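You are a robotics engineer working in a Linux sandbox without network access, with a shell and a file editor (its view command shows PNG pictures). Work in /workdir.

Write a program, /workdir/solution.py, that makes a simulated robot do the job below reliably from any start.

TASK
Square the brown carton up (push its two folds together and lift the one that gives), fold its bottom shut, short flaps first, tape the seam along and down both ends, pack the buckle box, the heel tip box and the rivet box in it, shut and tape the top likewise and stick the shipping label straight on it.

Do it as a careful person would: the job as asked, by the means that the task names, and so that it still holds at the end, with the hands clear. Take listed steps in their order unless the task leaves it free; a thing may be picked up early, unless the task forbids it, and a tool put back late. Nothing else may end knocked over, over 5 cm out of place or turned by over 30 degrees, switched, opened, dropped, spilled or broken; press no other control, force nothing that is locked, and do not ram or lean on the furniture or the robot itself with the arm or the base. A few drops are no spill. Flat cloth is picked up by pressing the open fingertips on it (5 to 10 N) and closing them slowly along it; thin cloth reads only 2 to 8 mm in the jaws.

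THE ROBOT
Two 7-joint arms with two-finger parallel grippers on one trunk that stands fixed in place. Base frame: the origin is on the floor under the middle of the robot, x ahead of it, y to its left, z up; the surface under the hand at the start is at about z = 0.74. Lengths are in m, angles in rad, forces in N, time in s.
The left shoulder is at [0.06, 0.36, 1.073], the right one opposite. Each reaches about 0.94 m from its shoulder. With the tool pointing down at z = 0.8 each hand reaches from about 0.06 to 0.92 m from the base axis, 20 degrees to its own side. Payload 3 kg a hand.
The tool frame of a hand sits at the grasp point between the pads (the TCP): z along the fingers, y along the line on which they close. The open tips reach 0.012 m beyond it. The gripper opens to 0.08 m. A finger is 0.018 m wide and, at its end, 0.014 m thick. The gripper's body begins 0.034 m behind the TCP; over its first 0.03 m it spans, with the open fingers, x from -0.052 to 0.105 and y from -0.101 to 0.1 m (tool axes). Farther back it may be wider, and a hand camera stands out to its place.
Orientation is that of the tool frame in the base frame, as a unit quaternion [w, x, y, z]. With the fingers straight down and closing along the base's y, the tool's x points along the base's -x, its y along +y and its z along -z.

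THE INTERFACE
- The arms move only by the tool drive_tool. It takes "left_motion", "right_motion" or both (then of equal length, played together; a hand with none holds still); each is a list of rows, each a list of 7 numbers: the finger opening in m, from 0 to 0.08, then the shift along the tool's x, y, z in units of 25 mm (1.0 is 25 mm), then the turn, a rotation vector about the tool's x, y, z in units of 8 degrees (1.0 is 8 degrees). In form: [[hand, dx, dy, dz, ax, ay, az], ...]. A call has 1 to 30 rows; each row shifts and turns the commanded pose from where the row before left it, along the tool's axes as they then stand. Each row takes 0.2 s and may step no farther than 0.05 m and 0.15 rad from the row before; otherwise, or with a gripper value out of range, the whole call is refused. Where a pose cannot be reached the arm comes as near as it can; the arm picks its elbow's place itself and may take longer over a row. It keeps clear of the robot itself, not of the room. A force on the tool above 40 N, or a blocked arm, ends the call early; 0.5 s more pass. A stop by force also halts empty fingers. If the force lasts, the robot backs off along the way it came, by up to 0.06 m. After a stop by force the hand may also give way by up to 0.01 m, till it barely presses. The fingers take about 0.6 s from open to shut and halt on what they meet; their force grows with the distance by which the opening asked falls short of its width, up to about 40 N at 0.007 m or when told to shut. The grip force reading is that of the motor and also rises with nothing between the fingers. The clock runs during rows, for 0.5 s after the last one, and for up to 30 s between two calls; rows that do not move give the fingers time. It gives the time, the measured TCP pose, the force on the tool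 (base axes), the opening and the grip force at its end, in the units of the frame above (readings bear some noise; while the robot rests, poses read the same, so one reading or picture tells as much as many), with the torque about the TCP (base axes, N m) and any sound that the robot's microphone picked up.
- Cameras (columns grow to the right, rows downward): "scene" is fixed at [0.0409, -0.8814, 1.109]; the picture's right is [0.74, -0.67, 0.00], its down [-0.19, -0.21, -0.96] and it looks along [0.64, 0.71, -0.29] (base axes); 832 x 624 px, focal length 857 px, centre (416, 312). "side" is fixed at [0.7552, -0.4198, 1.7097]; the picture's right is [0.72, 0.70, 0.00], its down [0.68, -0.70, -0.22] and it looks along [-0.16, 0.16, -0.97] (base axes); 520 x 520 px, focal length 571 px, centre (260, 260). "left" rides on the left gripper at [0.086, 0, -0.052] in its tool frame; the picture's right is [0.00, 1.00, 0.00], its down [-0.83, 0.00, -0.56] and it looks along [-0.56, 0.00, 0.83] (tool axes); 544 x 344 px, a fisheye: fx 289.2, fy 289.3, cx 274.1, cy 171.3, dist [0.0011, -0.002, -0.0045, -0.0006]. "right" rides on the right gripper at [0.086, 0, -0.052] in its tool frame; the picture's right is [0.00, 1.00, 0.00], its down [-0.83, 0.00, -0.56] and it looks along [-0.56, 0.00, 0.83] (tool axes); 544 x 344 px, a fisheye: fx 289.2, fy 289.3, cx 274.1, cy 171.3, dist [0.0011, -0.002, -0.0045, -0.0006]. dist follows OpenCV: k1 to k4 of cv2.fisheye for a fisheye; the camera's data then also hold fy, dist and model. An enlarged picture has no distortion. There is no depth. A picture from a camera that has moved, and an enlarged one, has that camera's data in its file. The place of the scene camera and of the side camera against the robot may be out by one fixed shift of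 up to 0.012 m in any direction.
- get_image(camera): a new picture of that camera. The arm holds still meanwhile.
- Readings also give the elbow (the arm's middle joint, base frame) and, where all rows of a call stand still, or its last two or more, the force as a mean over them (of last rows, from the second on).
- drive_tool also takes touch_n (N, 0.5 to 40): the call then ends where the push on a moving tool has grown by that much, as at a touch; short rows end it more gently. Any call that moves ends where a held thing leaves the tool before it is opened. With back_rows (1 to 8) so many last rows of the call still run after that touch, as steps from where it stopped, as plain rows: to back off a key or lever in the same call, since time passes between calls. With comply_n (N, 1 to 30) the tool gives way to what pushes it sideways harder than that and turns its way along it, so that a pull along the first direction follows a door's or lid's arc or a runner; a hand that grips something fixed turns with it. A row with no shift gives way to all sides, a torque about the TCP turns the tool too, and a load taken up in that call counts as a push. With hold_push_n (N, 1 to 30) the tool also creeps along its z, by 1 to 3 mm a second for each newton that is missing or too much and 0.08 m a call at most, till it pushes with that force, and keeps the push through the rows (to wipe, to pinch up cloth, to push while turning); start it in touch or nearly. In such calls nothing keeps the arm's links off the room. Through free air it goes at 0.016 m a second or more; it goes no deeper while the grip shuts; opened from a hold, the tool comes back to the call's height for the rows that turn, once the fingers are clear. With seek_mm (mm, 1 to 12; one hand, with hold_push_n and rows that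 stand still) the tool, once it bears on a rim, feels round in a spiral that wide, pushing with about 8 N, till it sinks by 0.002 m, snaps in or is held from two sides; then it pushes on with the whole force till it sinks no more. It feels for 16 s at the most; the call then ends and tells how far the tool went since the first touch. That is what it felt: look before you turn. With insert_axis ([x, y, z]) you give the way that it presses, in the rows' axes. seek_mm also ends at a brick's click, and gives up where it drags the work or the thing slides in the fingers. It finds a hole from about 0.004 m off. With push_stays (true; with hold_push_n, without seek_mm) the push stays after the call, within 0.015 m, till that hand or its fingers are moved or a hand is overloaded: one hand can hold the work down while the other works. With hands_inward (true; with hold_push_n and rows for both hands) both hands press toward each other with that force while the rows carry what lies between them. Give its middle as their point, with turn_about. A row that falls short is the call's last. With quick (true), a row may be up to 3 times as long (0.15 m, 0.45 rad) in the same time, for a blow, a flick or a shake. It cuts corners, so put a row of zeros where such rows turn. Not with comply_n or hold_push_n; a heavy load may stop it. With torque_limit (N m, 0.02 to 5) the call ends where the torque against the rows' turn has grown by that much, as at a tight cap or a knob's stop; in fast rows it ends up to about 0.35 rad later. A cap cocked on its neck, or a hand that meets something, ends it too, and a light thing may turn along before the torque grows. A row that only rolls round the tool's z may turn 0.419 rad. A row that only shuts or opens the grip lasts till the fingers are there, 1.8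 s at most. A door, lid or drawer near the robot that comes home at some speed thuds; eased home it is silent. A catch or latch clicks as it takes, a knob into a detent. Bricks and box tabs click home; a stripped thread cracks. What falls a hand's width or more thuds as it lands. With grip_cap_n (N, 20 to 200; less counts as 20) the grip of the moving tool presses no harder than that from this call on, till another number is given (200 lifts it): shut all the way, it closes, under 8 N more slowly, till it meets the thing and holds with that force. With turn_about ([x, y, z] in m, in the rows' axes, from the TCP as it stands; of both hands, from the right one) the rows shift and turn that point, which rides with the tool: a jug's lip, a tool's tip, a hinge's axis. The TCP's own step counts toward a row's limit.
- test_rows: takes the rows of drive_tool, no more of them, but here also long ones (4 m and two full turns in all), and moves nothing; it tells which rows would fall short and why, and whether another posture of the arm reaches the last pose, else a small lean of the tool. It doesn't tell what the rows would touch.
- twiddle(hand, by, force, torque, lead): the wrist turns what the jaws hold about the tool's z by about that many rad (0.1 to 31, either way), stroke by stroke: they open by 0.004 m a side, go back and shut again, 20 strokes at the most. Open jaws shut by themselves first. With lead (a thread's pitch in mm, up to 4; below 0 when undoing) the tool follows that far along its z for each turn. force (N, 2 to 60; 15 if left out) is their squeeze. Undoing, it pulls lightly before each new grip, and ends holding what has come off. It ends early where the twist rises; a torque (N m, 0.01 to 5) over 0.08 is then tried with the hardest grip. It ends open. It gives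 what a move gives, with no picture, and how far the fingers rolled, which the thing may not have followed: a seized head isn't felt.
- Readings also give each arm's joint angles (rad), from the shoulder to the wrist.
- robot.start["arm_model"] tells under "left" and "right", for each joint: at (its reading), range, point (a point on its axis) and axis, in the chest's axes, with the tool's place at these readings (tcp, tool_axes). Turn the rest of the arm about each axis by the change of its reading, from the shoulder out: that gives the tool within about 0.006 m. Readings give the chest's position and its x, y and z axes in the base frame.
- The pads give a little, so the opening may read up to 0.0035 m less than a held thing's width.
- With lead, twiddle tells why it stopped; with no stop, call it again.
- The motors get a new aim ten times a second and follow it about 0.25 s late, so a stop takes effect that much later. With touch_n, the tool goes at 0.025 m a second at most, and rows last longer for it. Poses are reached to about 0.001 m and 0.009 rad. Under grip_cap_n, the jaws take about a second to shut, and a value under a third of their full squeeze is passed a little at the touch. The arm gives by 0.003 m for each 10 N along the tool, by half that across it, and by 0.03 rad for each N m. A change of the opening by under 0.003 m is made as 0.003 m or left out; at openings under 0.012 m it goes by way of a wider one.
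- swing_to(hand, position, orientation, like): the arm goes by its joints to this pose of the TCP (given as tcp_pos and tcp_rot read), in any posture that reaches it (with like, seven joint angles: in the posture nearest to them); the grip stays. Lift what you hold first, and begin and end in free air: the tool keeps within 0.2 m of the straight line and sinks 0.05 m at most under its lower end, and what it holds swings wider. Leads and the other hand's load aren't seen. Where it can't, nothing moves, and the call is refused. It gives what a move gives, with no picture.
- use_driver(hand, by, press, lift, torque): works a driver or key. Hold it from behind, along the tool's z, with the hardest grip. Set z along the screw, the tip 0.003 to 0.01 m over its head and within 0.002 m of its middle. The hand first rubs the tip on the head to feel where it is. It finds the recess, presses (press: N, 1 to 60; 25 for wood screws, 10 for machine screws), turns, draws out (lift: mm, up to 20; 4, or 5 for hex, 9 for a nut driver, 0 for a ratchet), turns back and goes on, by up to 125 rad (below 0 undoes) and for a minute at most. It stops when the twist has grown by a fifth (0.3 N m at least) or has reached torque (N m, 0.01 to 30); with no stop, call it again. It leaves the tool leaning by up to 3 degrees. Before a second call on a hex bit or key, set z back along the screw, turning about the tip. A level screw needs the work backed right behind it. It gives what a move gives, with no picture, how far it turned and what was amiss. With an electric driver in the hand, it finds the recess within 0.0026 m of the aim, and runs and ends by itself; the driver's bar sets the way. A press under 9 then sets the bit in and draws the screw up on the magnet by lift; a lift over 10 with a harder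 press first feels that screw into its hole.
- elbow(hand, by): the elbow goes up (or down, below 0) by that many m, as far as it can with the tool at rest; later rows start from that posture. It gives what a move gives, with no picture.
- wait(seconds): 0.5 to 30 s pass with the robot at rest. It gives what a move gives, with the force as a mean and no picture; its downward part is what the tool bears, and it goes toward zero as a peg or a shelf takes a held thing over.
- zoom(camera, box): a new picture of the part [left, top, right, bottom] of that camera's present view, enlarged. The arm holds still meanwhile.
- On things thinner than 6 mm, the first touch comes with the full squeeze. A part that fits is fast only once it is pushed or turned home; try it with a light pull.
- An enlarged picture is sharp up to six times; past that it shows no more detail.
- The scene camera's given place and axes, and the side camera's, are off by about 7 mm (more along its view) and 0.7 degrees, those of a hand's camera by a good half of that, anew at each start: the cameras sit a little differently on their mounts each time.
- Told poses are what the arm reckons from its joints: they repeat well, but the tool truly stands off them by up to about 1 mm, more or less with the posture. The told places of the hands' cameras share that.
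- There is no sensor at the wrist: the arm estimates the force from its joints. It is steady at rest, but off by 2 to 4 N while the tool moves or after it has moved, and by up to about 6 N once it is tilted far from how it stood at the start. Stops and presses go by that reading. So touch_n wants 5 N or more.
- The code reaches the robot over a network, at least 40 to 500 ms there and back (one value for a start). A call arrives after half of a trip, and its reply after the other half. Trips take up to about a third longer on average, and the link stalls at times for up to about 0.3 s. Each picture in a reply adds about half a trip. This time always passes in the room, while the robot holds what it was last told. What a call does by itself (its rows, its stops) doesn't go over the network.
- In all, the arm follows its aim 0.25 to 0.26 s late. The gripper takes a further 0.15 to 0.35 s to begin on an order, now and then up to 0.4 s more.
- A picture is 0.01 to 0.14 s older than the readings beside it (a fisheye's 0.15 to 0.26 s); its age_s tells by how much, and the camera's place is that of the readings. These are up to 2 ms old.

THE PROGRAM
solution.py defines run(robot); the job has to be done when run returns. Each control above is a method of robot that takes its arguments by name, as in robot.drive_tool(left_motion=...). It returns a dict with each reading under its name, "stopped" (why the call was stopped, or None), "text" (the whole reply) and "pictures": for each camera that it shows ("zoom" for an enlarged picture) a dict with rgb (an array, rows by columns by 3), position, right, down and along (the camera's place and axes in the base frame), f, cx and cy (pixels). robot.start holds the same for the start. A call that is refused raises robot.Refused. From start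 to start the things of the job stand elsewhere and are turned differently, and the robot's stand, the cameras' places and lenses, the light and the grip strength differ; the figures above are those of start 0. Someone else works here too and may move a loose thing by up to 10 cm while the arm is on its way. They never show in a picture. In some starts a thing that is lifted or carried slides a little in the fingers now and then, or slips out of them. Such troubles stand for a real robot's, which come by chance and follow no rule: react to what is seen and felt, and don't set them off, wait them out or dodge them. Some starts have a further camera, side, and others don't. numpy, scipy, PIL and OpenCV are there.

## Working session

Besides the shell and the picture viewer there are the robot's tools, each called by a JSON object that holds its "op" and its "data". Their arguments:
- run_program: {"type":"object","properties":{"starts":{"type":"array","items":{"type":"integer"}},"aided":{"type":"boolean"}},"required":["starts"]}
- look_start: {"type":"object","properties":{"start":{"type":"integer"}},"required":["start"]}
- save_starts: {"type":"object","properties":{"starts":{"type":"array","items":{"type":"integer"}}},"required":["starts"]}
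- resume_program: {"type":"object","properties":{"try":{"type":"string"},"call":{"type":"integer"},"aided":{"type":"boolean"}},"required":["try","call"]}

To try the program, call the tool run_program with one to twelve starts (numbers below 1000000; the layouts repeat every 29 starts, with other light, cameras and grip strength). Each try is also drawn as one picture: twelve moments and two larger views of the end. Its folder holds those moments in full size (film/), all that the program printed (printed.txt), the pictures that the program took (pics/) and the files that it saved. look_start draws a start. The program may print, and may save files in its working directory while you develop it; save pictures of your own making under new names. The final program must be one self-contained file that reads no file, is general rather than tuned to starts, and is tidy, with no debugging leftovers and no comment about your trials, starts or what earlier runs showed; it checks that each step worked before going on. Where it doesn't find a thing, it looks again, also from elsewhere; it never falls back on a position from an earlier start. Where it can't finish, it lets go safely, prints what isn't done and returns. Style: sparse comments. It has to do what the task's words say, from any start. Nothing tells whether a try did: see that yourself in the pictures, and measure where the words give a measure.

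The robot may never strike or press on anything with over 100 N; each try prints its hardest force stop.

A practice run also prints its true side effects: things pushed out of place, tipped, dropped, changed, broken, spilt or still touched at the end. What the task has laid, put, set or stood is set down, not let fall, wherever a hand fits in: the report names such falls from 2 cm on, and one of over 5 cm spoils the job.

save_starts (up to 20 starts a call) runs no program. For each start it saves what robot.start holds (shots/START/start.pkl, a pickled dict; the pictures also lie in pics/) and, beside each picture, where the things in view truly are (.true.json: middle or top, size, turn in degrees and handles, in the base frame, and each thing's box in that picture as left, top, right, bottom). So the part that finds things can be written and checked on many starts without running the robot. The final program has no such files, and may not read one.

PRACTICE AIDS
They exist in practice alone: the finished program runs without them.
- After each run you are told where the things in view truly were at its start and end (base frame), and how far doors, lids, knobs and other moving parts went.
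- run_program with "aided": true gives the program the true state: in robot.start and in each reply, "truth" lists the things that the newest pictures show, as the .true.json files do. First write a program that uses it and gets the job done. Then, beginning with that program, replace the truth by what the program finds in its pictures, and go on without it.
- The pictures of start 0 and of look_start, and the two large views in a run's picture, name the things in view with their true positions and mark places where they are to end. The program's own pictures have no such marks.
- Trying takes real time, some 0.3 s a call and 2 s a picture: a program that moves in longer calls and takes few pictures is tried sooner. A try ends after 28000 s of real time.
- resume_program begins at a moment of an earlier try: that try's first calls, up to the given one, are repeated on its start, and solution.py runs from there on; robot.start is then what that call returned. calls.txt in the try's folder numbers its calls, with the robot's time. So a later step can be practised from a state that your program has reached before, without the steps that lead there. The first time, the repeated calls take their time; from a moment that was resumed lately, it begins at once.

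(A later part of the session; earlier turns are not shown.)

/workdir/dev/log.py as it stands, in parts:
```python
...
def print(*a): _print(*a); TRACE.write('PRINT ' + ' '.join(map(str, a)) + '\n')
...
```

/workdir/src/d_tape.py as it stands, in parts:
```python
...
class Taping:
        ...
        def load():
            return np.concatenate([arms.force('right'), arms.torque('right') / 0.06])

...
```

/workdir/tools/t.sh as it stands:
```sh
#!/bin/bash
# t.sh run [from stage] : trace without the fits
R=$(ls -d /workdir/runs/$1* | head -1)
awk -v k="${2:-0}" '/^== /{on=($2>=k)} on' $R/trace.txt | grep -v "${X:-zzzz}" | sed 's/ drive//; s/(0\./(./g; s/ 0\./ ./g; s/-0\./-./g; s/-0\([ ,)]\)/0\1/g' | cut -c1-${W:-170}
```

```bash
cd /workdir; W=190 tools/t.sh 075_start20 3 | grep -v 'rise:' | head -60
```

```text
== 3 fold_flaps after call 60
61 139s find_carton:1444 L(.477 -.079 1.117) F(-1 -1 2) w79.7 R(.477 -.343 1.118) F(-1 -2 1) w79.9 C(.600 -.223 .864) y90 t90 w80 B:0,0,0,0 T:0,0,,0
   fit fit_carton (.5251 -.2108) (90.3 79.9 2.1 -.9 -.4 -.6) m0.90
64 144s fold_short_flaps:1480 L(.500 -.069 .963) F(1 1 2) w0.0 R(.501 -.354 .964) F(1 -1 0) w0.0 C(.600 -.223 .864) y90 t90 w80 B:0,0,0,0 T:0,0,,0
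65 151s fold_short_flaps:1481 L(.500 -.149 .912) F(2 2 8) w0.0 R(.501 -.274 .912) F(2 -2 4) w0.0 C(.602 -.215 .864) y90 t90 w90 B:109,112,0,0 T:0,0,,0
66 160s fold_short_flaps:1483 wait L(.500 -.150 .912) F(3 0 6) w0.0 R(.500 -.274 .912) F(2 -2 4) w0.0 C(.601 -.215 .864) y90 t90 w90 B:110,113,0,0 T:0,0,,1
67 163s fold_short_flaps:1484 L(.500 -.137 .955) F(1 0 1) w0.0 R(.500 -.285 .956) F(1 -1 0) w0.0 C(.601 -.214 .864) y90 t90 w90 B:65,67,0,0 T:0,0,,1
68 164s fold_short_flaps:1485 L(.499 -.037 1.035) F(0 0 3) w0.0 R(.500 -.386 1.036) F(2 -1 0) w0.0 C(.601 -.214 .864) y90 t90 w90 B:65,67,0,0 T:0,0,,
69 168s find_carton:1444 L(.478 -.079 1.117) F(0 0 1) w79.9 R(.477 -.343 1.118) F(-2 0 0) w79.9 C(.601 -.214 .864) y90 t90 w90 B:65,67,0,0 T:0,0,,1
   fit fit_carton (.5248 -.2145) (90.2 89.6 1.6 67.3 -.2 73.0) m0.92
72 172s turn_carton:1456 L(.471 .113 1.080) F(-1 0 2) w79.9 R(.600 -.214 1.056) F(-2 -2 0) w31.3 C(.601 -.214 .864) y90 t90 w90 B:65,67,0,0 T:0,0,0,
73 173s turn_carton:1457 R(.601 -.214 .967) F(-2 -1 0) w31.3 C(.601 -.214 .864) y90 t90 w90 B:65,67,0,0 T:0,0,0,
74 175s turn_carton:1458 R(.601 -.214 .967) F(-2 -1 0) w3.2 C(.601 -.214 .864) y90 t90 w89 B:65,67,0,0 T:0,0,0,
75 176s turn_carton:1458 R(.601 -.214 .967) F(-2 -1 -1) w3.2 C(.601 -.214 .864) y90 t90 w89 B:65,67,0,0 T:0,0,0,
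76 182s turn_carton:1463 R(.582 -.361 .968) F(-1 -1 0) w3.2 C(.582 -.361 .866) y2 t91 w89 B:65,67,0,0 T:0,0,0,
77 184s turn_carton:1465 R(.582 -.360 .968) F(-1 -1 1) w30.2 C(.582 -.363 .864) y2 t90 w89 B:65,67,0,0 T:0,0,0,
79 189s find_carton:1444 L(.533 -.154 1.117) F(0 0 1) w79.9 R(.532 -.417 1.118) F(0 -1 1) w79.7 C(.582 -.363 .864) y2 t90 w89 B:65,67,0,0 T:0,,0,1
   fit fit_carton (.5811 -.2869) (2.4 88.6 -.4 69.1 1.3 55.3) m0.92
82 195s fold_long_flaps:1498 L(.441 -.217 .967) F(-1 2 -1) w30.8 R(.583 -.327 1.050) F(-1 0 0) w79.7 C(.582 -.363 .864) y2 t90 w89 B:65,67,0,0 T:0,,0,1
83 198s fold_long_flaps:1500 R(.583 -.327 .921) F(-1 -1 4) w79.4 C(.581 -.362 .864) y2 t90 w89 B:91,91,0,0 T:0,0,0,
84 200s fold_long_flaps:1501 L(.482 -.215 .967) F(-2 3 -2) w30.8 R(.582 -.327 .921) F(-2 -2 5) w79.6 C(.581 -.363 .864) y2 t90 w89 B:91,91,0,0 T:0,0,0,
85 201s fold_long_flaps:1502 L(.482 -.215 .967) F(-3 4 -2) w2.9 C(.581 -.364 .864) y3 t90 w88 B:91,91,0,0 T:0,0,1,
86 202s fold_long_flaps:1502 L(.482 -.215 .967) F(-3 4 -2) w2.9 C(.581 -.364 .864) y3 t90 w88 B:91,91,0,0 T:0,0,1,
87 205s fold_long_flaps:1504 L(.483 -.250 .955) F(-3 3 3) w2.9 C(.581 -.364 .864) y3 t90 w88 B:91,91,0,39 T:0,0,1,
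88 207s fold_long_flaps:1505 R(.582 -.327 1.051) F(-2 -1 -2) w79.7 C(.581 -.365 .864) y2 t90 w88 B:84,88,0,39 T:0,,1,1
89 209s fold_long_flaps:1506 L(.484 -.266 .934) F(-1 3 3) w2.9 C(.580 -.365 .864) y2 t90 w88 B:87,89,0,68 T:0,,1,1
90 216s fold_long_flaps:1508 R(.583 -.332 .958) F(2 -6 8) w39.8 C(.582 -.362 .864) y3 t90 w88 B:88,89,48,68 T:0,,1,2
91 220s fold_long_flaps:1508 L(.484 -.265 .933) F(-2 5 2) w2.9 R(.583 -.320 .933) F(0 -5 5) w39.8 C(.582 -.362 .864) y3 t90 w88 B:90,89,85,68 T:0,0,1,
92 223s fold_long_flaps:1511 wait L(.484 -.265 .933) F(-2 6 2) w2.9 R(.583 -.319 .933) F(1 -6 4) w39.8 C(.582 -.362 .864) y3 t90 w88 B:90,89,85,68 T:0,0,1,
93 226s fold_long_flaps:1512 R(.584 -.341 .965) F(1 -1 0) w39.8 C(.582 -.364 .864) y3 t90 w88 B:88,89,47,68 T:0,,2,1
94 228s fold_long_flaps:1513 R(.589 -.491 1.065) F(2 -3 0) w39.8 C(.582 -.364 .864) y3 t90 w89 B:88,89,47,68 T:0,,2,1
95 231s fold_long_flaps:1514 L(.483 -.251 .955) F(-1 2 -1) w24.8 C(.582 -.364 .864) y2 t90 w89 B:88,87,47,39 T:0,,1,1
96 233s fold_long_flaps:1515 L(.474 -.276 .985) F(0 3 -2) w24.8 C(.582 -.364 .864) y2 t90 w89 B:88,87,47,39 T:0,,1,1
97 234s fold_long_flaps:1516 L(.475 -.276 1.085) F(-1 2 -2) w24.8 C(.582 -.364 .864) y2 t90 w89 B:88,87,47,39 T:0,,1,1
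98 240s find_carton:1444 L(.534 -.156 1.117) F(0 -1 1) w79.7 R(.534 -.420 1.118) F(-1 -1 0) w79.7 C(.582 -.364 .864) y2 t90 w89 B:88,87,47,39 T:0,,1,1
   fit fit_carton (.5813 -.2881) (2.2 88.7 47.9 86.3 39.4 79.7) m0.97
== 4 tape_shut after call 100
101 243s find_carton:1444 L(.534 -.157 1.117) F(-1 0 2) w79.7 R(.533 -.421 1.118) F(-1 -1 0) w79.7 C(.582 -.364 .864) y2 t90 w89 B:88,87,47,39 T:0,,1,1
   fit fit_carton (.5813 -.2881) (2.3 88.6 48.1 88.8 39.3 79.4) m0.96
104 247s hold_shut:1541 L(.523 -.278 1.037) F(-1 0 3) w79.7 R(.470 -.581 1.081) F(-2 -1 -1) w79.7 C(.582 -.364 .864) y2 t90 w89 B:88,87,47,39 T:0,,1,1
   SHORT left h: row 10 (row 10: the arm is stretched; short by .015 m and .122 rad)[[0.855, 1.107, .332, .433, -.29, 1.611, .916]]
105 251s hold_shut:1542 L(.524 -.281 .940) F(0 -1 19) w34.7 C(.585 -.375 .864) y3 t90 w89 B:89,89,80,71 T:0,,3,1
PRINT Trying again: an arm fell short
106 253s release:1164 L(.524 -.281 .946) F(0 0 6) w54.7 R(.470 -.581 1.081) F(-1 -2 0) w79.7 C(.586 -.384 .864) y5 t90 w89 B:89,89,75,49 T:0,,2,-0
107 255s release:1166 L(.523 -.280 .960) F(0 0 2) w54.5 R(.470 -.581 1.111) F(-1 -1 0) w79.7 C(.583 -.380 .864) y3 t90 w89 B:88,88,64,40 T:0,,1,1
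109 260s find_carton:1444 L(.535 -.155 1.106) F(-1 -1 1) w79.6 R(.533 -.421 1.118) F(-1 -2 0) w79.7 C(.582 -.377 .864) y2 t90 w89 B:87,87,47,39 T:0,,1,1
   fit fit_carton (.5798 -.3006) (2.2 89.2 48.0 85.4 40.2 75.3) m0.95
112 264s hold_shut:1541 L(.521 -.281 1.040) F(-1 -1 1) w79.6 R(.476 -.565 1.085) F(-1 0 0) w79.7 C(.582 -.377 .864) y2 t90 w89 B:87,87,47,39 T:0,,1,1
   SHORT left h: row 9 (row 9: the arm is stretched; short by .009 m and .07 rad)[[0.883, 1.082, .223, .461, -.194, 1.593, .836]]
PRINT Trying again: an arm fell short
113 264s release:1164 L(.522 -.281 1.040) F(-1 -1 1) w79.6 R(.476 -.565 1.085) F(-1 -1 0) w79.7 C(.582 -.377 .864) y2 t90 w89 B:87,87,47,39 T:0,,1,1
114 266s release:1166 L(.520 -.279 1.049) F(0 -1 1) w79.6 R(.476 -.565 1.105) F(-1 0 0) w79.7 C(.582 -.377 .864) y2 t90 w89 B:87,87,47,39 T:0,,1,1
   SHORT left h: row 2 (row 2: the arm is stretched; short by .011 m and .0 rad)[[0.887, 1.084, .222, .433, -.192, 1.62, .834]]
115 269s find_carton:1444 L(.531 -.167 1.097) F(-1 0 1) w79.6 R(.532 -.414 1.113) F(0 -1 1) w79.7 C(.582 -.377 .864) y2 t90 w89 B:87,87,47,39 T:0,,1,1
   fit fit_carton (.5799 -.3006) (2.1 89.2 48.1 86.8 40.0 74.4) m0.96
118 273s hold_shut:1541 L(.521 -.281 1.038) F(-2 0 2) w79.6 R(.475 -.564 1.083) F(0 0 0) w79.7 C(.582 -.377 .864) y2 t90 w89 B:87,87,47,39 T:0,,1,1
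   SHORT left h: row 9 (row 9: the arm is stretched; short by .009 m and .07 rad)[[0.892, 1.077, .194, .473, -.171, 1.585, .831]]
PRINT Trying again: an arm fell short
119 274s release:1164 L(.521 -.281 1.038) F(-1 0 1) w79.6 R(.476 -.563 1.083) F(-1 -1 0) w79.7 C(.582 -.377 .864) y2 t90 w89 B:87,87,47,39 T:0,,1,1
120 275s release:1166 L(.520 -.280 1.048) F(-1 0 0) w79.6 R(.475 -.564 1.103) F(-1 0 -1) w79.7 C(.582 -.377 .864) y2 t90 w89 B:87,87,47,39 T:0,,1,1
```

View /workdir/runs/075_start20/film.png

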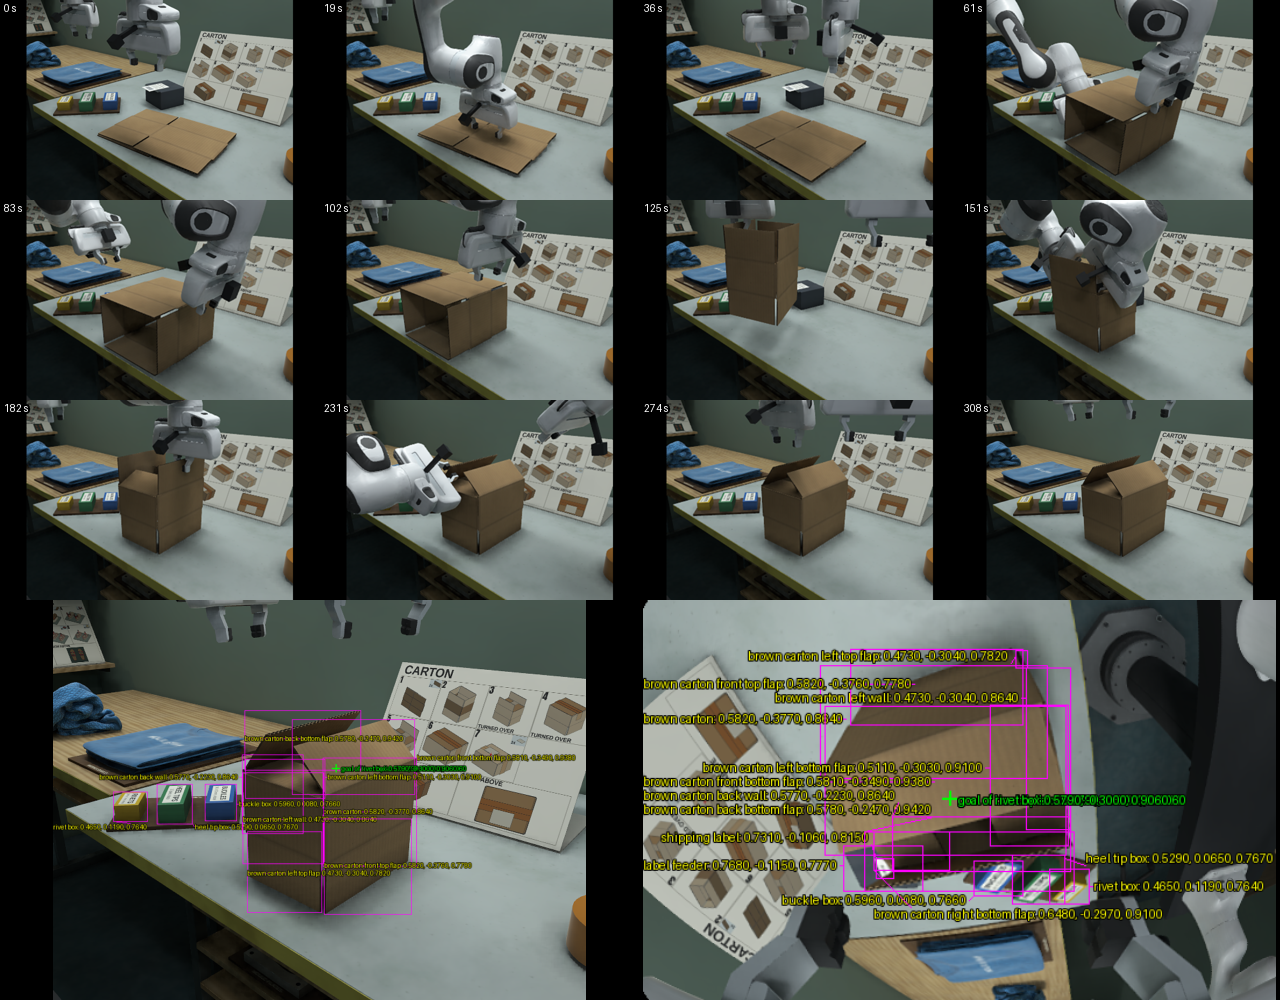

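```bash
cd /workdir; W=200 tools/t.sh 071_start1 6 | grep -v 'rise:' | awk '$1>=262 && $1<=300 || /SHORT|PRINT/' | head -50; awk '$1>=262 && $1<=273' runs/071_start1/joints.txt
```

```text
263 531s pick:965 L(.491 .002 .811) F(1 -1 0) w80.0 C(.603 -.233 .790) y-90 t90 w90 B:90,,90,90 T:0,,0,0
264 533s pick:966 L(.491 .001 .781) F(0 -1 0) w80.0 C(.603 -.233 .790) y-90 t90 w90 B:90,,90,90 T:0,,0,0
265 535s pick:966 L(.491 .001 .781) F(1 0 0) w51.3 C(.603 -.233 .790) y-90 t90 w90 B:90,,90,90 T:0,,0,0
266 536s pick:966 L(.491 .001 .781) F(1 0 0) w51.3 C(.603 -.233 .790) y-90 t90 w90 B:90,,90,90 T:0,,0,0
267 538s pick:969 L(.491 .001 .811) F(0 0 -4) w51.3 C(.603 -.233 .790) y-90 t90 w90 B:90,,90,90 T:0,,0,0
268 540s put_in:1469 L(.491 .002 .989) F(1 -1 -3) w51.3 C(.603 -.233 .790) y-90 t90 w90 B:90,,,90 T:0,,0,0
269 542s put_in:1472 L(.525 -.234 .985) F(-1 -1 -3) w51.3 C(.603 -.233 .790) y-90 t90 w90 B:,90,90,90 T:0,1,0,0
271 545s put_in:1472 L(.533 -.256 .994) F(0 -1 -2) w51.3 C(.603 -.233 .790) y-90 t90 w90 B:,90,90,90 T:0,1,0,0
   SHORT left h: row 4 (row 4: the arm is stretched; short by .008 m and .122 rad)[[0.73, 1.164, .581, .476, -.412, 1.646, .585]]
PRINT Trying again: an arm fell short
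272 547s let_go:1017 L(.533 -.256 .995) F(0 -1 1) w71.2 R(.469 -.636 1.080) F(-1 -1 0) w80.0 C(.602 -.234 .790) y-90 t90 w90 B:,90,90,90 T:0,1,0,0 SOUND heard: thud
273 548s let_go:1019 L(.533 -.256 .998) F(0 -1 0) w71.2 R(.469 -.636 1.091) F(0 -1 0) w80.0 C(.602 -.234 .790) y-90 t90 w90 B:,90,90,90 T:0,1,0,0
   SHORT left h: row 1 (row 1: the arm is stretched; short by .007 m and .0 rad)[[0.757, 1.192, .562, .398, -.403, 1.681, .571]]
   SHORT left h: row 1 (row 1: the arm is stretched; short by .018 m and .0 rad)[[0.738, 1.148, .557, .464, -.387, 1.665, .579]]
275 551s find_carton:1300 L(.509 -.189 1.043) F(1 0 -1) w80.0 R(.509 -.455 1.023) F(-2 0 0) w80.0 C(.602 -.234 .790) y-90 t90 w90 B:90,,,90 T:0,1,0,0
278 553s raise_elbow:235 elbow L(.510 -.189 1.044) F(1 0 -1) w80.0 C(.602 -.234 .790) y-90 t90 w90 B:90,,,90 T:0,1,0,0
   SHORT left h: row 1[[0.634, .487, .304, 1.508, -.126, 1.068, -.272]]
279 556s filled:1484 L(.470 .094 1.080) F(1 0 0) w80.0 C(.602 -.234 .790) y-90 t90 w90 B:,90,,90 T:0,1,0,0
280 559s filled:1485 R(.550 -.235 1.003) F(0 -1 1) w80.0 C(.602 -.234 .790) y-90 t90 w90 B:90,90,90, T:0,1,0,0
282 562s put_in:1466 R(.469 -.636 1.080) F(0 -1 1) w80.0 C(.602 -.234 .790) y-90 t90 w90 B:90,,, T:0,1,0,0
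283 564s find:948 L(.461 .120 1.001) F(0 -1 -1) w80.0 C(.602 -.234 .790) y-90 t90 w90 B:90,,, T:0,1,0,0
285 566s pick:960 L(.526 .082 .913) F(1 -1 0) w80.0 C(.602 -.234 .790) y-90 t90 w90 B:90,,90, T:0,,0,0
287 568s pick:965 L(.526 .083 .812) F(1 -2 0) w80.0 C(.602 -.234 .790) y-90 t90 w90 B:90,,90,90 T:0,,0,
288 570s pick:966 L(.526 .083 .783) F(0 0 0) w80.0 C(.602 -.234 .790) y-90 t90 w90 B:90,,90,90 T:0,,0,
289 572s pick:966 L(.526 .083 .783) F(0 0 0) w47.2 C(.602 -.234 .790) y-90 t90 w90 B:90,,90,90 T:0,,0,
290 573s pick:966 L(.526 .083 .783) F(0 -1 0) w47.2 C(.602 -.234 .790) y-90 t90 w90 B:90,,90,90 T:0,,0,
291 574s pick:969 L(.526 .083 .813) F(1 -1 -3) w47.2 C(.602 -.234 .790) y-90 t90 w90 B:90,,90,90 T:0,,0,
292 576s put_in:1469 L(.526 .082 .990) F(1 -1 -1) w47.2 C(.602 -.234 .790) y-90 t90 w90 B:90,,, T:0,1,0,0
293 579s put_in:1472 L(.525 -.179 .984) F(0 -1 0) w47.2 C(.602 -.234 .790) y-90 t90 w90 B:90,,90,90 T:0,1,0,0
295 581s put_in:1477 L(.525 -.179 .885) F(0 0 -1) w47.2 C(.602 -.234 .790) y-90 t90 w90 B:90,90,90,90 T:0,1,0,0
296 583s put_in:1478 L(.525 -.179 .885) F(0 -1 0) w55.1 C(.602 -.234 .790) y-90 t90 w90 B:90,90,90,90 T:-2,1,0,0
297 584s put_in:1479 L(.525 -.178 .984) F(0 -1 0) w55.3 C(.602 -.234 .790) y-90 t90 w90 B:90,,90,90 T:-1,1,0,0
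298 587s find_carton:1300 L(.478 -.103 1.042) F(0 0 1) w80.0 R(.478 -.366 1.044) F(-1 -2 0) w80.0 C(.602 -.234 .790) y-90 t90 w90 B:90,90,,90 T:-1,1,0,0
PRINT Trying again: the roller is caught
PRINT Trying again: the flap was missed
PRINT Trying again: the flap was missed
PRINT Trying again: the roller is caught
PRINT Trying again: the flap was missed
263 pick:965 (0.11 0.56 0.55 2.15 -0.53 0.57 0.65) (-0.02 -0.20 -0.54 2.24 -0.12 1.08 -1.28)
264 pick:966 (0.16 0.63 0.50 2.12 -0.58 0.53 0.68) (-0.02 -0.20 -0.54 2.24 -0.12 1.08 -1.28)
265 pick:966 (0.16 0.63 0.49 2.12 -0.58 0.52 0.68) (-0.02 -0.20 -0.54 2.24 -0.12 1.08 -1.28)
266 pick:966 (0.16 0.63 0.49 2.12 -0.58 0.52 0.69) (-0.02 -0.20 -0.54 2.24 -0.12 1.08 -1.28)
267 pick:969 (0.12 0.56 0.54 2.15 -0.53 0.57 0.65) (-0.02 -0.20 -0.54 2.24 -0.12 1.08 -1.28)
268 put_in:1469 (-0.09 0.19 0.80 2.12 -0.17 0.90 0.41) (-0.02 -0.20 -0.54 2.24 -0.12 1.08 -1.28)
269 put_in:1472 (0.56 0.84 0.57 1.14 -0.43 1.27 1.10) (-0.02 -0.20 -0.54 2.24 -0.12 1.08 -1.28)
271 put_in:1472 (0.73 1.16 0.58 0.48 -0.41 1.65 0.58) (-0.02 -0.20 -0.54 2.24 -0.12 1.08 -1.28)
272 let_go:1017 (0.73 1.16 0.58 0.47 -0.41 1.65 0.58) (-0.02 -0.20 -0.54 2.24 -0.12 1.08 -1.28)
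273 let_go:1019 (0.76 1.19 0.56 0.40 -0.40 1.68 0.57) (-0.02 -0.21 -0.54 2.22 -0.13 1.10 -1.28)
```

```bash
cd /workdir; grep -A3 '^269 ' runs/071_start1/trace.txt | cut -c1-170; echo; for d in runs/075_*; do grep -A1 'put_in:161[0-9]' $d/trace.txt | grep 'fit fit_carton' | awk '{printf "%s%s %s %s | ", $3,$4,$5,$NF}'; echo; done; cat src/c_things.py | sed -n 1,175p
```

```text
269 542s put_in:1472 drive L(0.525 -0.234 0.985) F(-1 -1 -3) w51.3 C(0.603 -0.233 0.790) y-90 t90 w90 B:,90,90,90 T:0,1,0,0
   fit fit_carton (0.5273 -0.2269) (90.3 90.0 -0.0 -4.8 0.4 -4.4) m0.66
   fit fit_carton (0.5240 -0.2352) (92.5 88.3 0.0 0.8 5.9 2.4) m0.57
   fit fit_carton (0.5240 -0.2352) (92.5 88.3 0.0 0.8 5.9 2.4) m0.57

(0.5331-0.1710) (89.4 m0.89 | (0.5347-0.1708) (89.6 m0.89 | (0.5359-0.1698) (89.5 m0.88 | 
(0.5255-0.2123) (89.8 m0.85 | (0.5257-0.2147) (89.9 m0.95 | (0.5260-0.2091) (89.6 m0.90 | (0.5258-0.2133) (89.7 m0.90 | 
(0.5351-0.1818) (90.0 m0.85 | (0.5355-0.1838) (90.0 m0.98 | (0.5356-0.1826) (89.9 m0.87 | 

(0.5379-0.2652) (90.1 m0.87 | (0.5383-0.2674) (89.8 m0.92 | (0.5379-0.2658) (89.7 m0.87 | 
(0.5243-0.3110) (89.5 m0.87 | (0.5242-0.3000) (89.2 m0.87 | (0.5243-0.3002) (89.2 m0.80 | 
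(0.5221-0.1805) (89.6 m0.84 | (0.5231-0.1793) (89.5 m0.89 | (0.5225-0.1797) (89.3 m0.84 | 
(0.5342-0.3093) (89.6 m0.83 | (0.5341-0.3107) (89.6 m0.94 | (0.5346-0.3109) (89.6 m0.82 | 
(0.5272-0.3118) (89.5 m0.89 | (0.5272-0.3116) (89.5 m0.92 | (0.5265-0.3129) (89.5 m0.88 | 
(0.5260-0.1804) (89.8 m0.89 | (0.5279-0.1732) (89.3 m0.98 | (0.5277-0.1731) (89.5 m0.96 | 
# ---------------------------------------------------------------- the things

BOARD, INSET = 0.0035, 0.0025
LONG, SHORT, FLAP = 0.105, 0.075, 0.0765
HINGE = {'long': 0.048, 'short': 0.044}
TOP = HINGE['long'] + BOARD / 2
FLAT = np.array([LONG + SHORT, HINGE['long'] + FLAP])
ON_FLAPS, ON_BOTTOM, ON_END = TABLE + 0.1243, TABLE + 0.0503, TABLE + LONG + BOARD
BOXES = {'buckle box': (0.1, 0.052, 0.036), 'heel tip box': (0.11, 0.048, 0.038), 'rivet box': (0.07, 0.045, 0.032)}
TRAY = (0.24, 0.15, 0.008)
LABEL, LABEL_LEVEL = (0.09, 0.06, 0.0004), TABLE + 0.075
FEEDER = (0.118, 0.12, 0.075)
GUN_LEVEL = TABLE + 0.029
HANDLE, HANDLE_HALF = vec(-0.0908, -0.0176, 0), (0.0627, 0.0105, 0.015)
HUB, ROLLER, GRIP = vec(0.033, 0.009, 0.024), vec(0.1405, -0.0505, 0), vec(-0.047, -0.0176, 0)
BUTT = HANDLE - HANDLE_HALF[0] * X
ROLLER_RADIUS, TAB = 0.012, 0.047


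def brown(v):
    return np.minimum(ramp(v.warm, 0.04, 0.17), ramp(v.sunny, 0.06, 0.22))


def tan(v):
    return brown(v) * ramp(v.light, -0.75, -0.55)


def red(v):
    return ramp(v.warm, 0.3, 0.55) * ramp(v.sunny, 0.4, 0.25)


def amber(v):
    return ramp(v.warm, 0.22, 0.36) * ramp(v.sunny, 0.4, 0.55)


def slate(v):
    return ramp(v.light, -0.45, -0.7) * ramp(np.abs(v.warm) + np.abs(v.sunny), 0.45, 0.3) * ramp(v.warm, 0.16, 0.1)


def paper(v):
    return ramp(v.light, -0.7, -0.35)


def bare(v):
    return 1 - brown(v)


def paint(name, v):
    if name == 'buckle box':
        return ramp(v.sunny, -0.08, -0.25) * ramp(v.warm, 0.0, -0.1)
    if name == 'heel tip box':
        return ramp(v.warm, -0.1, -0.3) * ramp(v.sunny, 0.0, 0.12)
    return ramp(v.sunny - v.warm, 0.15, 0.4) * ramp(v.warm, -0.1, -0.03)


def tray_colour(v):
    dark_brown = np.minimum(ramp(v.warm, 0.05, 0.17), ramp(v.light, -0.42, -0.6))
    return np.max([dark_brown] + [0.7 * paint(name, v) for name in BOXES], axis=0)


def box_colour(name):
    return lambda v: np.maximum(paint(name, v), 0.7 * ramp(v.light, 0.05, 0.2))


def goods(v):
    return np.max([bare(v) * ramp(v.light, -0.6, -0.4)] + [paint(name, v) for name in BOXES], axis=0)


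def carton(opening=90.0, lower=(0, 0, 0, 0), upper=(0, 0, 0, 0)):
    """Walls and flaps about the carton's middle, with its long side along x and its flaps' angles in turn."""
    side = SHORT * heading(opening)
    corners = [-LONG * X - side, LONG * X - side, LONG * X + side, -LONG * X + side]
    solids = []
    for k, kind in enumerate(('long', 'short') * 2):
        a, b = corners[k], corners[(k + 1) % 4]
        along, half = unit(b - a), np.linalg.norm(b - a) / 2
        out = np.cross(along, Z)
        middle = (a + b + out * BOARD) / 2
        solids.append(block(middle, (half, BOARD / 2, HINGE[kind]), np.column_stack([along, out, Z])))
        for up, angle in ((-Z, lower[k]), (Z, upper[k])):
            flap = up * cos(angle) - out * sin(angle)
            solids.append(block(middle + up * HINGE[kind] + flap * FLAP / 2, (half - INSET, FLAP / 2, BOARD / 2),
                                np.column_stack([along, flap, np.cross(along, flap)])))
    return solids


def tube(values):
    """The carton lying on a long wall: x, y and yaw of its middle, and how far it is opened."""
    x, y, yaw, opening = values
    return placed(carton(opening), vec(x, y, TABLE + BOARD + SHORT * sin(opening)), rot(Z, yaw) @ rot(X, 90))


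def flat(values):
    return tube([*values, 2.0])


def standing(level, lower=0):
    """The carton with its middle at a level: x, y, yaw, shear, and the angles of its upper flaps."""
    def shape(values):
        return placed(carton(values[3], [lower] * 4, values[4:]), at(values, level), rot(Z, values[2]))
    return shape


def on_end(values):
    """The carton with its bottom shut, standing on a short wall: x, y and the direction that its bottom faces."""
    return placed(carton(upper=[90] * 4), at(values, ON_END), rot(Z, values[2]) @ rot(Y, 90))


def slab(size, base):
    def shape(values):
        return [block(vec(*values[:2], base + size[2] / 2), np.array(size) / 2, rot(Z, values[2]))]
    return shape


def gun(values):
    """The tape gun's red handle and hub as it lies on the table."""
    hub = np.array([HUB + 0.0365 * heading(a) for a in range(0, 360, 20)])
    return placed([block(HANDLE, HANDLE_HALF), hub], vec(*values[:2], GUN_LEVEL), rot(Z, values[2]))


def handle_in(views, ends):
    """Which of some points is the free end of the gun's handle, and its direction: red runs from there to the roll."""
    reds = [cv2.GaussianBlur(red(v), (0, 0), 5) for v in views]
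    bodies = [np.maximum(red(v), amber(v)) for v in views]
    rolls = [cv2.blur(body, (61, 61)) for body in bodies]

    def shown(images, points):
        return np.mean([sample(image.astype(np.float32), v.pixels(points)) for v, image in zip(views, images)], axis=(0, 2))

    found = []
    for yaw in range(0, 360, 10):
        for pitch in (-50, -35, -22, -10, 0, 10, 22):
            nose = heading(yaw) * cos(pitch) + Z * sin(pitch)
            bar, behind, roll = (ends[:, None] + np.outer(places, nose)
                                 for places in ((0.012, 0.03, 0.05, 0.072), (-0.003, -0.012), (HUB[0] - BUTT[0],)))
            score = shown(reds, bar) - 0.5 * shown(bodies, behind) + 0.4 * shown(rolls, roll) - abs(pitch) / 2000
            found.append((score.max(), ends[score.argmax()], nose))
    return max(found, key=lambda candidate: candidate[0])[1:]


def rim(place, half, offset=(0, 0)):
    """Points round a rectangle on the table."""
    line = np.linspace(-1, 1, 15)
    square = [(a, b) for a in line for b in (-1, 1)] + [(b, a) for a in line for b in (-1, 1)]
    return place[:2] + (np.array(square) * half[:2] + offset) @ rot(Z, place[2])[:2, :2].T


def shows_box(view, name, solid, place):
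    """Whether the top of a box that was fitted has its colour, round a label that has not."""
    frame, label = (view.mean(paint(name, view), np.insert(rim(place, np.array(BOXES[name]) / 2 - inset), 2, solid[:, 2].max(), 1))
                    for inset in (0.0025, 0.014))
    return frame - label > 0.35


def gun_rim(place):
    return np.vstack([rim(place, (0.05, 0.05), HUB[:2]), rim(place, HANDLE_HALF, HANDLE[:2]),
                      rim(place, (0.03, 0.015), (0.123, -0.045))])


def cleared(things, place, half, margin):
    """The place nearest to a given one at which a rectangle keeps a margin from things."""
    line = np.arange(-0.05, 0.051, 0.005)
    nudges = sorted((vec(x, y, 0) for x in line for y in line), key=np.linalg.norm)
    return place + max(nudges, key=lambda nudge: min(room(things, place + nudge, half), margin))


def room(points, place, half):
    """The least distance of points from a rectangle; below zero if some lie in it."""
    out = np.abs((points - place[:2]) @ rot(Z, place[2])[:2, :2]) - half
    return np.where(out.min(1) > 0, np.linalg.norm(out, axis=1), out.max(1)).min()
```

```bash
cd /workdir; cat src/b_sight.py; ls runs/071_start1/pics | sed -n 1,400p | grep '^27[0-9]\|^26[89]'
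```

```text
# ---------------------------------------------------------------- sight

FRAME = (800, 520)
CORNERS = np.array([[x, y, z] for x in (-1, 1) for y in (-1, 1) for z in (-1, 1)], float)
WIDE = (20, 12, 7, 4, 3)
Fit = namedtuple('Fit', 'values match')


def block(middle, half, axes=np.eye(3)):
    return middle + (CORNERS * half) @ np.transpose(axes)


def placed(solids, p, R):
    return [p + solid @ R.T for solid in solids]


def ramp(value, low, high):
    return np.clip((value - low) / (high - low), 0, 1)


def sample(image, uv):
    uv = (np.asarray(uv) - 0.5).astype(np.float32)
    rows = uv.reshape(-1, uv.shape[-2], 2)
    found = cv2.remap(image, rows, None, cv2.INTER_LINEAR, borderMode=cv2.BORDER_REPLICATE)
    return found.reshape(uv.shape[:-1] + image.shape[2:])


def finger_solids(width):
    solids = []
    for side in (-1, 1):
        pad = block(vec(0, side * (width / 2 + 0.007), 0), (0.01, 0.0085, 0.0125))
        crank = block(vec(0, side * (width / 2 + 0.014), -0.027), (0.011, 0.014, 0.012))
        solids.append(np.vstack([pad, crank]))
    return solids


class Eye:
    """What is learnt about a hand camera: how it sits on its mount, and its colour cast."""

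    def __init__(self):
        self.mount = np.zeros(6)
        self.cast = None


class View:
    """A hand camera's picture, freed of distortion, with colours taken relative to the table's."""

    def __init__(self, picture, eye, width, held=()):
        self.eye = eye
        self.slack = np.zeros(3)
        self.f = picture['f']
        self.middle = np.array(FRAME) / 2
        self.told = np.array(picture['position']), np.column_stack([picture[k] for k in ('right', 'down', 'along')])
        lens = np.array([[self.f, 0, picture['cx'] - 0.5], [0, picture['fy'], picture['cy'] - 0.5], [0, 0, 1]])
        plain = np.array([[self.f, 0, self.middle[0] - 0.5], [0, self.f, self.middle[1] - 0.5], [0, 0, 1]])
        maps = cv2.fisheye.initUndistortRectifyMap(lens, np.array(picture['dist'], float), np.eye(3), plain, FRAME,
                                                   cv2.CV_32FC1)
        rgb = np.asarray(picture['rgb'], np.float32)[..., :3]
        self.rgb = cv2.remap(cv2.GaussianBlur(rgb, (0, 0), 0.6), *maps, cv2.INTER_LINEAR)
        self.seen = cv2.remap(np.ones(rgb.shape[:2], np.float32), *maps, cv2.INTER_LINEAR) > 0.999
        axes = self.told[1] @ np.column_stack([Y, -X * cos(LENS_TILT) - Z * sin(LENS_TILT),
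                                               Z * cos(LENS_TILT) - X * sin(LENS_TILT)]).T
        fingers = placed([*finger_solids(width), *held], self.told[0] - axes @ LENS, axes)
        self.seen &= cv2.dilate(self.cover(fingers), np.ones((13, 13))) == 0
        tone = np.log(cv2.GaussianBlur(self.rgb, (0, 0), 0.7) + 6)
        if eye.cast is None:
            eye.cast = self.table_tone(tone)
        tone -= eye.cast
        self.light = tone.mean(2)
        self.warm = tone[..., 0] - tone[..., 1]
        self.sunny = tone[..., 1] - tone[..., 2]

    def table_tone(self, tone):
        """The commonest colour among the bright pixels."""
        tone = tone[self.seen]
        tone = tone[tone.mean(1) > np.percentile(tone.mean(1), 50)][::7]
        mode = np.median(tone, axis=0)
        for _ in range(5):
            off = tone - mode
            apart = np.abs(np.diff(off)).sum(1) + 0.3 * np.abs(off.mean(1))
            mode = np.median(tone[apart < np.percentile(apart, 40)], axis=0)
        return mode

    def place(self):
        p, R = self.told
        return p + R @ self.eye.mount[:3] + self.slack, R @ turned(self.eye.mount[3:])

    def pixels(self, points):
        p, R = self.place()
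        d = (points - p) @ R
        return self.middle + self.f * d[..., :2] / np.maximum(d[..., 2:], 0.01)

    def rays(self, uv):
        d = np.concatenate([(uv - self.middle) / self.f, np.ones_like(uv[..., :1])], -1)
        return d / np.linalg.norm(d, axis=-1, keepdims=True)

    def on_plane(self, uv, z):
        p, R = self.place()
        d = self.rays(uv) @ R.T
        return p + d * (z - p[2]) / np.minimum(d[..., 2:], -1e-3)

    def shows(self, uv):
        within = np.all((uv > 1) & (uv < np.array(FRAME) - 1), axis=-1)
        return within & (sample(self.seen.astype(np.float32), uv) > 0.99)

    def mean(self, image, points):
        """The mean of an image over the visible points; nan if too few of them show."""
        uv = self.pixels(np.reshape(points, (-1, 3)))
        shown = self.shows(uv)
        return sample(image, uv)[shown].mean() if shown.mean() > 0.3 else np.nan

    def cover(self, solids):
        mask = np.zeros(FRAME[::-1], np.uint8)
        for solid in solids:
            hull = cv2.convexHull(np.round((self.pixels(solid) - 0.5) * 8).astype(np.int32))
            cv2.fillConvexPoly(mask, hull, 1, shift=3)
        return mask

    def outline(self, solids, gap=6):
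        """Points along the silhouette: the corners that each lies between, its pixel and the outward normal."""
        ends, spots, normals, first = [], [], [], 0
        for solid in solids:
            uv = self.pixels(solid)
            hull = cv2.convexHull(uv.astype(np.float32), returnPoints=False)[:, 0]
            for i, j in zip(hull, np.roll(hull, -1)):
                d = uv[j] - uv[i]
                count = min(int(np.linalg.norm(d) / gap + 0.5), 150)
                if count:
                    ends.append(np.tile([first + i, first + j], (count, 1)))
                    spots.append(uv[i] + np.outer((np.arange(count) + 0.5) / count, d))
                    normals.append(np.tile(unit([d[1], -d[0]]), (count, 1)))
            first += len(solid)
        ends, spots, normals = map(np.vstack, (ends, spots, normals))
        mask = self.cover(solids).astype(np.float32)
        free = (sample(mask, spots + 2 * normals) < 0.3) & (sample(mask, spots + 5 * normals) < 0.3)
        return ends[free], spots[free], normals[free]

    def edges(self, solids, colour, reach):
        """Seeks the coloured thing's edge across its silhouette. Gives corners, rays and the count of places tried."""
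        ends, spots, normals = self.outline(solids)
        shown = self.shows(spots - 3 * normals) & self.shows(spots + 3 * normals) if len(spots) else []
        if not np.any(shown):
            return np.zeros((0, 2), int), np.zeros((0, 3)), 0
        ends, spots, normals = ends[shown], spots[shown], normals[shown]
        offsets = np.arange(-reach - 3, reach + 3.1, 0.5)
        across = spots[:, None] + normals[:, None] * offsets[:, None]
        rgb, tint = sample(self.rgb, across), sample(colour(self), across)
        step = np.linalg.norm(rgb[:, 8:-4] - rgb[:, 4:-8], axis=2)
        gate = ramp(tint[:, :-12] - tint[:, 12:], 0.2, 0.6) * (self.shows(across[:, :-12]) & self.shows(across[:, 12:]))
        best = np.argmax(step * gate * (1 - 0.3 * np.abs(offsets[6:-6]) / reach), axis=1)
        rows = np.arange(len(best))
        near = np.clip(best[:, None] + np.arange(-3, 4), 0, step.shape[1] - 1)
        weight = np.maximum(step[rows[:, None], near] - 0.6 * step[rows, best][:, None], 1e-6)
        found = (weight * offsets[6:-6][near]).sum(1) / weight.sum(1)
        good = gate[rows, best] > 0.2
        return ends[good], self.rays(spots + normals * found[:, None])[good], len(spots)

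    def misses(self, solids, ends, rays):
        """By how many pixels the rays pass the edges that they belong to."""
        p, R = self.place()
        corners = np.vstack(solids) - p
        normal = np.cross(corners[ends[:, 0]], corners[ends[:, 1]])
        return self.f * np.sum(normal * (rays @ R.T), axis=1) / np.linalg.norm(normal, axis=1)


def search(views, shape, colour, guess, reach, yaws, grid=0.01):
    """Best place and yaw for a shape near a guess: its colour just within the silhouette, and not beyond."""
    line = np.arange(-reach, reach + 1e-9, grid)
    shifts = np.array([[x, y, 0] for x in line for y in line])
    tints = [np.pad(np.where(v.seen, cv2.blur(colour(v), (3, 3)), 0.4)[1:-1, 1:-1], 1, constant_values=0.4) for v in views]
    best = (-np.inf, None)
    for yaw in yaws:
        solids = shape(vec(*guess[:2], yaw, *guess[3:]))
        corners = np.vstack(solids)
        score = np.zeros(len(shifts))
        for view, tint in zip(views, tints):
            ends, spots, normals = view.outline(solids, 10)
            if not len(spots):
                continue
            p, R = view.place()
            depth = np.linalg.norm(corners[ends].mean(1) - p, axis=1, keepdims=True)
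            margin = normals * 0.7 * grid * view.f / depth
            for sign in (-1, 1):
                points = p + view.rays(spots + sign * margin) @ R.T * depth
                score -= sign * sample(tint.astype(np.float32), view.pixels(points + shifts[:, None])).mean(1)
        k = np.argmax(score - 0.3 * np.linalg.norm(shifts, axis=1))
        if score[k] > best[0]:
            best = score[k], vec(*(guess[:2] + shifts[k, :2]), yaw, *guess[3:])
    return best[1]


def fit(views, shape, colour, guess, spread, reaches=(12, 7, 4, 3)):
    """Fits a shape's values to the edges in the views. The match is the share of its silhouette that is borne out."""
    guess, spread = np.array(guess, float), np.array(spread, float)
    state = np.zeros(len(guess))

    def misses(state):
        solids = shape(guess + state * spread)
        return np.concatenate([view.misses(solids, ends, rays) for view, (ends, rays, _) in zip(views, found)])

    def costs(state):
        off = misses(state) * 4 / reach
        return np.concatenate([np.sign(off) * np.sqrt(np.log1p(off ** 2)), state])

    for reach in reaches:
        solids = shape(guess + state * spread)
        found = [view.edges(solids, colour, reach) for view in views]
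        state = least_squares(costs, state, max_nfev=12).x
    match = np.sum(np.abs(misses(state)) < 2) / max(sum(tried for _, _, tried in found), 20)
    return Fit(guess + state * spread, match)


def locate(views, shape, colour, guess, reach, yaws, grid=0.01):
    return fit(views, shape, colour, search(views, shape, colour, guess, reach, yaws, grid), (0.05, 0.05, 20))


def cloud(views, colour, near):
    """The points of space round a place that have a colour in all views but one."""
    points = at(near, TABLE) + np.moveaxis(np.mgrid[-0.3:0.3:0.005, -0.3:0.3:0.005, 0.003:0.25:0.005], 0, -1)
    votes = sum(sample((colour(view) * view.seen).astype(np.float32), view.pixels(points)) > 0.5 for view in views)
    return points[votes >= len(views) - 1]


def calibrate(views, shape, colour, guess):
    """Finds the cameras' mounts from several views of one thing, allowing each view the arm's own small error."""
    eyes = list({id(view.eye): view.eye for view in views}.values())

    def seen_so(values):
        mounts, slacks = np.split(values[3:], [6 * len(eyes)])
        for eye, mount in zip(eyes, mounts.reshape(-1, 6)):
            eye.mount = mount
        for view, slack in zip(views, slacks.reshape(-1, 3)):
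            view.slack = slack
        return shape(values[:3])

    spread = [0.05, 0.05, 10] + ([0.003] * 3 + [0.005] * 3) * len(eyes) + [0.0005] * 3 * len(views)
    found = fit(views, seen_so, colour, np.concatenate([guess, np.zeros(len(spread) - 3)]), spread, WIDE)
    return Fit(found.values[:3], found.match)


269_left.json
269_left.png
270_right.json
270_right.png
272_left.json
272_left.png
273_right.json
273_right.png
```

```bash
cd /workdir; grep -A8 '^269 ' runs/071_start1/trace.txt | cut -c1-100; grep -A1 'put_in:1472' runs/071_start1/trace.txt | grep fit | cut -c1-100; cat tools/mont.py | head -20; python3 - <<'EOF'
import pickle,numpy as np
T=pickle.load(open('/workdir/runs/071_start1/things.pkl','rb'))
last=None
for n,w,th,h in T:
    if 'order board' in th:
        c=np.array(th['order board'][0]); y=th['order board'][1]
        if last is None or np.linalg.norm(c-last)>0.002: print(n,w,c,y); last=c
EOF
```

```text
269 542s put_in:1472 drive L(0.525 -0.234 0.985) F(-1 -1 -3) w51.3 C(0.603 -0.233 0.790) y-90 t90 w9
   fit fit_carton (0.5273 -0.2269) (90.3 90.0 -0.0 -4.8 0.4 -4.4) m0.66
   fit fit_carton (0.5240 -0.2352) (92.5 88.3 0.0 0.8 5.9 2.4) m0.57
   fit fit_carton (0.5240 -0.2352) (92.5 88.3 0.0 0.8 5.9 2.4) m0.57
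   fit fit_carton (0.5268 -0.2983) (92.3 88.3 0.0 65.0 0.2 68.9) m0.55
   fit fit_carton (0.5577 -0.3209) (0.5 91.7 39.0 85.0 40.0 85.0) m0.79
271 545s put_in:1472 drive L(0.533 -0.256 0.994) F(0 -1 -2) w51.3 C(0.603 -0.233 0.790) y-90 t90 w90
   SHORT left h: row 4 (row 4: the arm is stretched; short by 0.008 m and 0.122 rad)[[0.73, 1.164, 0
PRINT Trying again: an arm fell short
   fit fit_carton (0.5273 -0.2269) (90.3 90.0 -0.0 -4.8 0.4 -4.4) m0.66
   fit fit_carton (0.5266 -0.2352) (90.4 90.3 0.6 0.2 0.8 1.0) m0.87
   fit fit_carton (0.5264 -0.2366) (90.5 89.8 0.8 -3.0 4.4 2.2) m0.99
import sys
from PIL import Image, ImageDraw
def mont(files,out,cols,w=None,labels=None):
    ims=[Image.open(f).convert('RGB') if isinstance(f,str) else Image.fromarray(f) for f in files]
    if w: ims=[i.resize((w,int(i.height*w/i.width)),Image.LANCZOS) for i in ims]
    W=max(i.width for i in ims);H=max(i.height for i in ims)
    rows=(len(ims)+cols-1)//cols
    M=Image.new('RGB',(W*cols,H*rows))
    d=ImageDraw.Draw(M)
    for k,i in enumerate(ims):
        M.paste(i,((k%cols)*W,(k//cols)*H))
        t=labels[k] if labels else (files[k][-28:] if isinstance(files[k],str) else str(k))
        d.rectangle([(k%cols)*W,(k//cols)*H,(k%cols)*W+6*len(t)+4,(k//cols)*H+12],fill='black')
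        d.text(((k%cols)*W+2,(k//cols)*H),t,fill='yellow')
    M.save(out)
if __name__=='__main__':
    mont(sys.argv[4:],sys.argv[1],int(sys.argv[2]),int(sys.argv[3]))
1 survey:893 [0.5   0.058 0.744] 53.0
116 find_carton:1300 [0.533 0.077 0.744] 67.0
```

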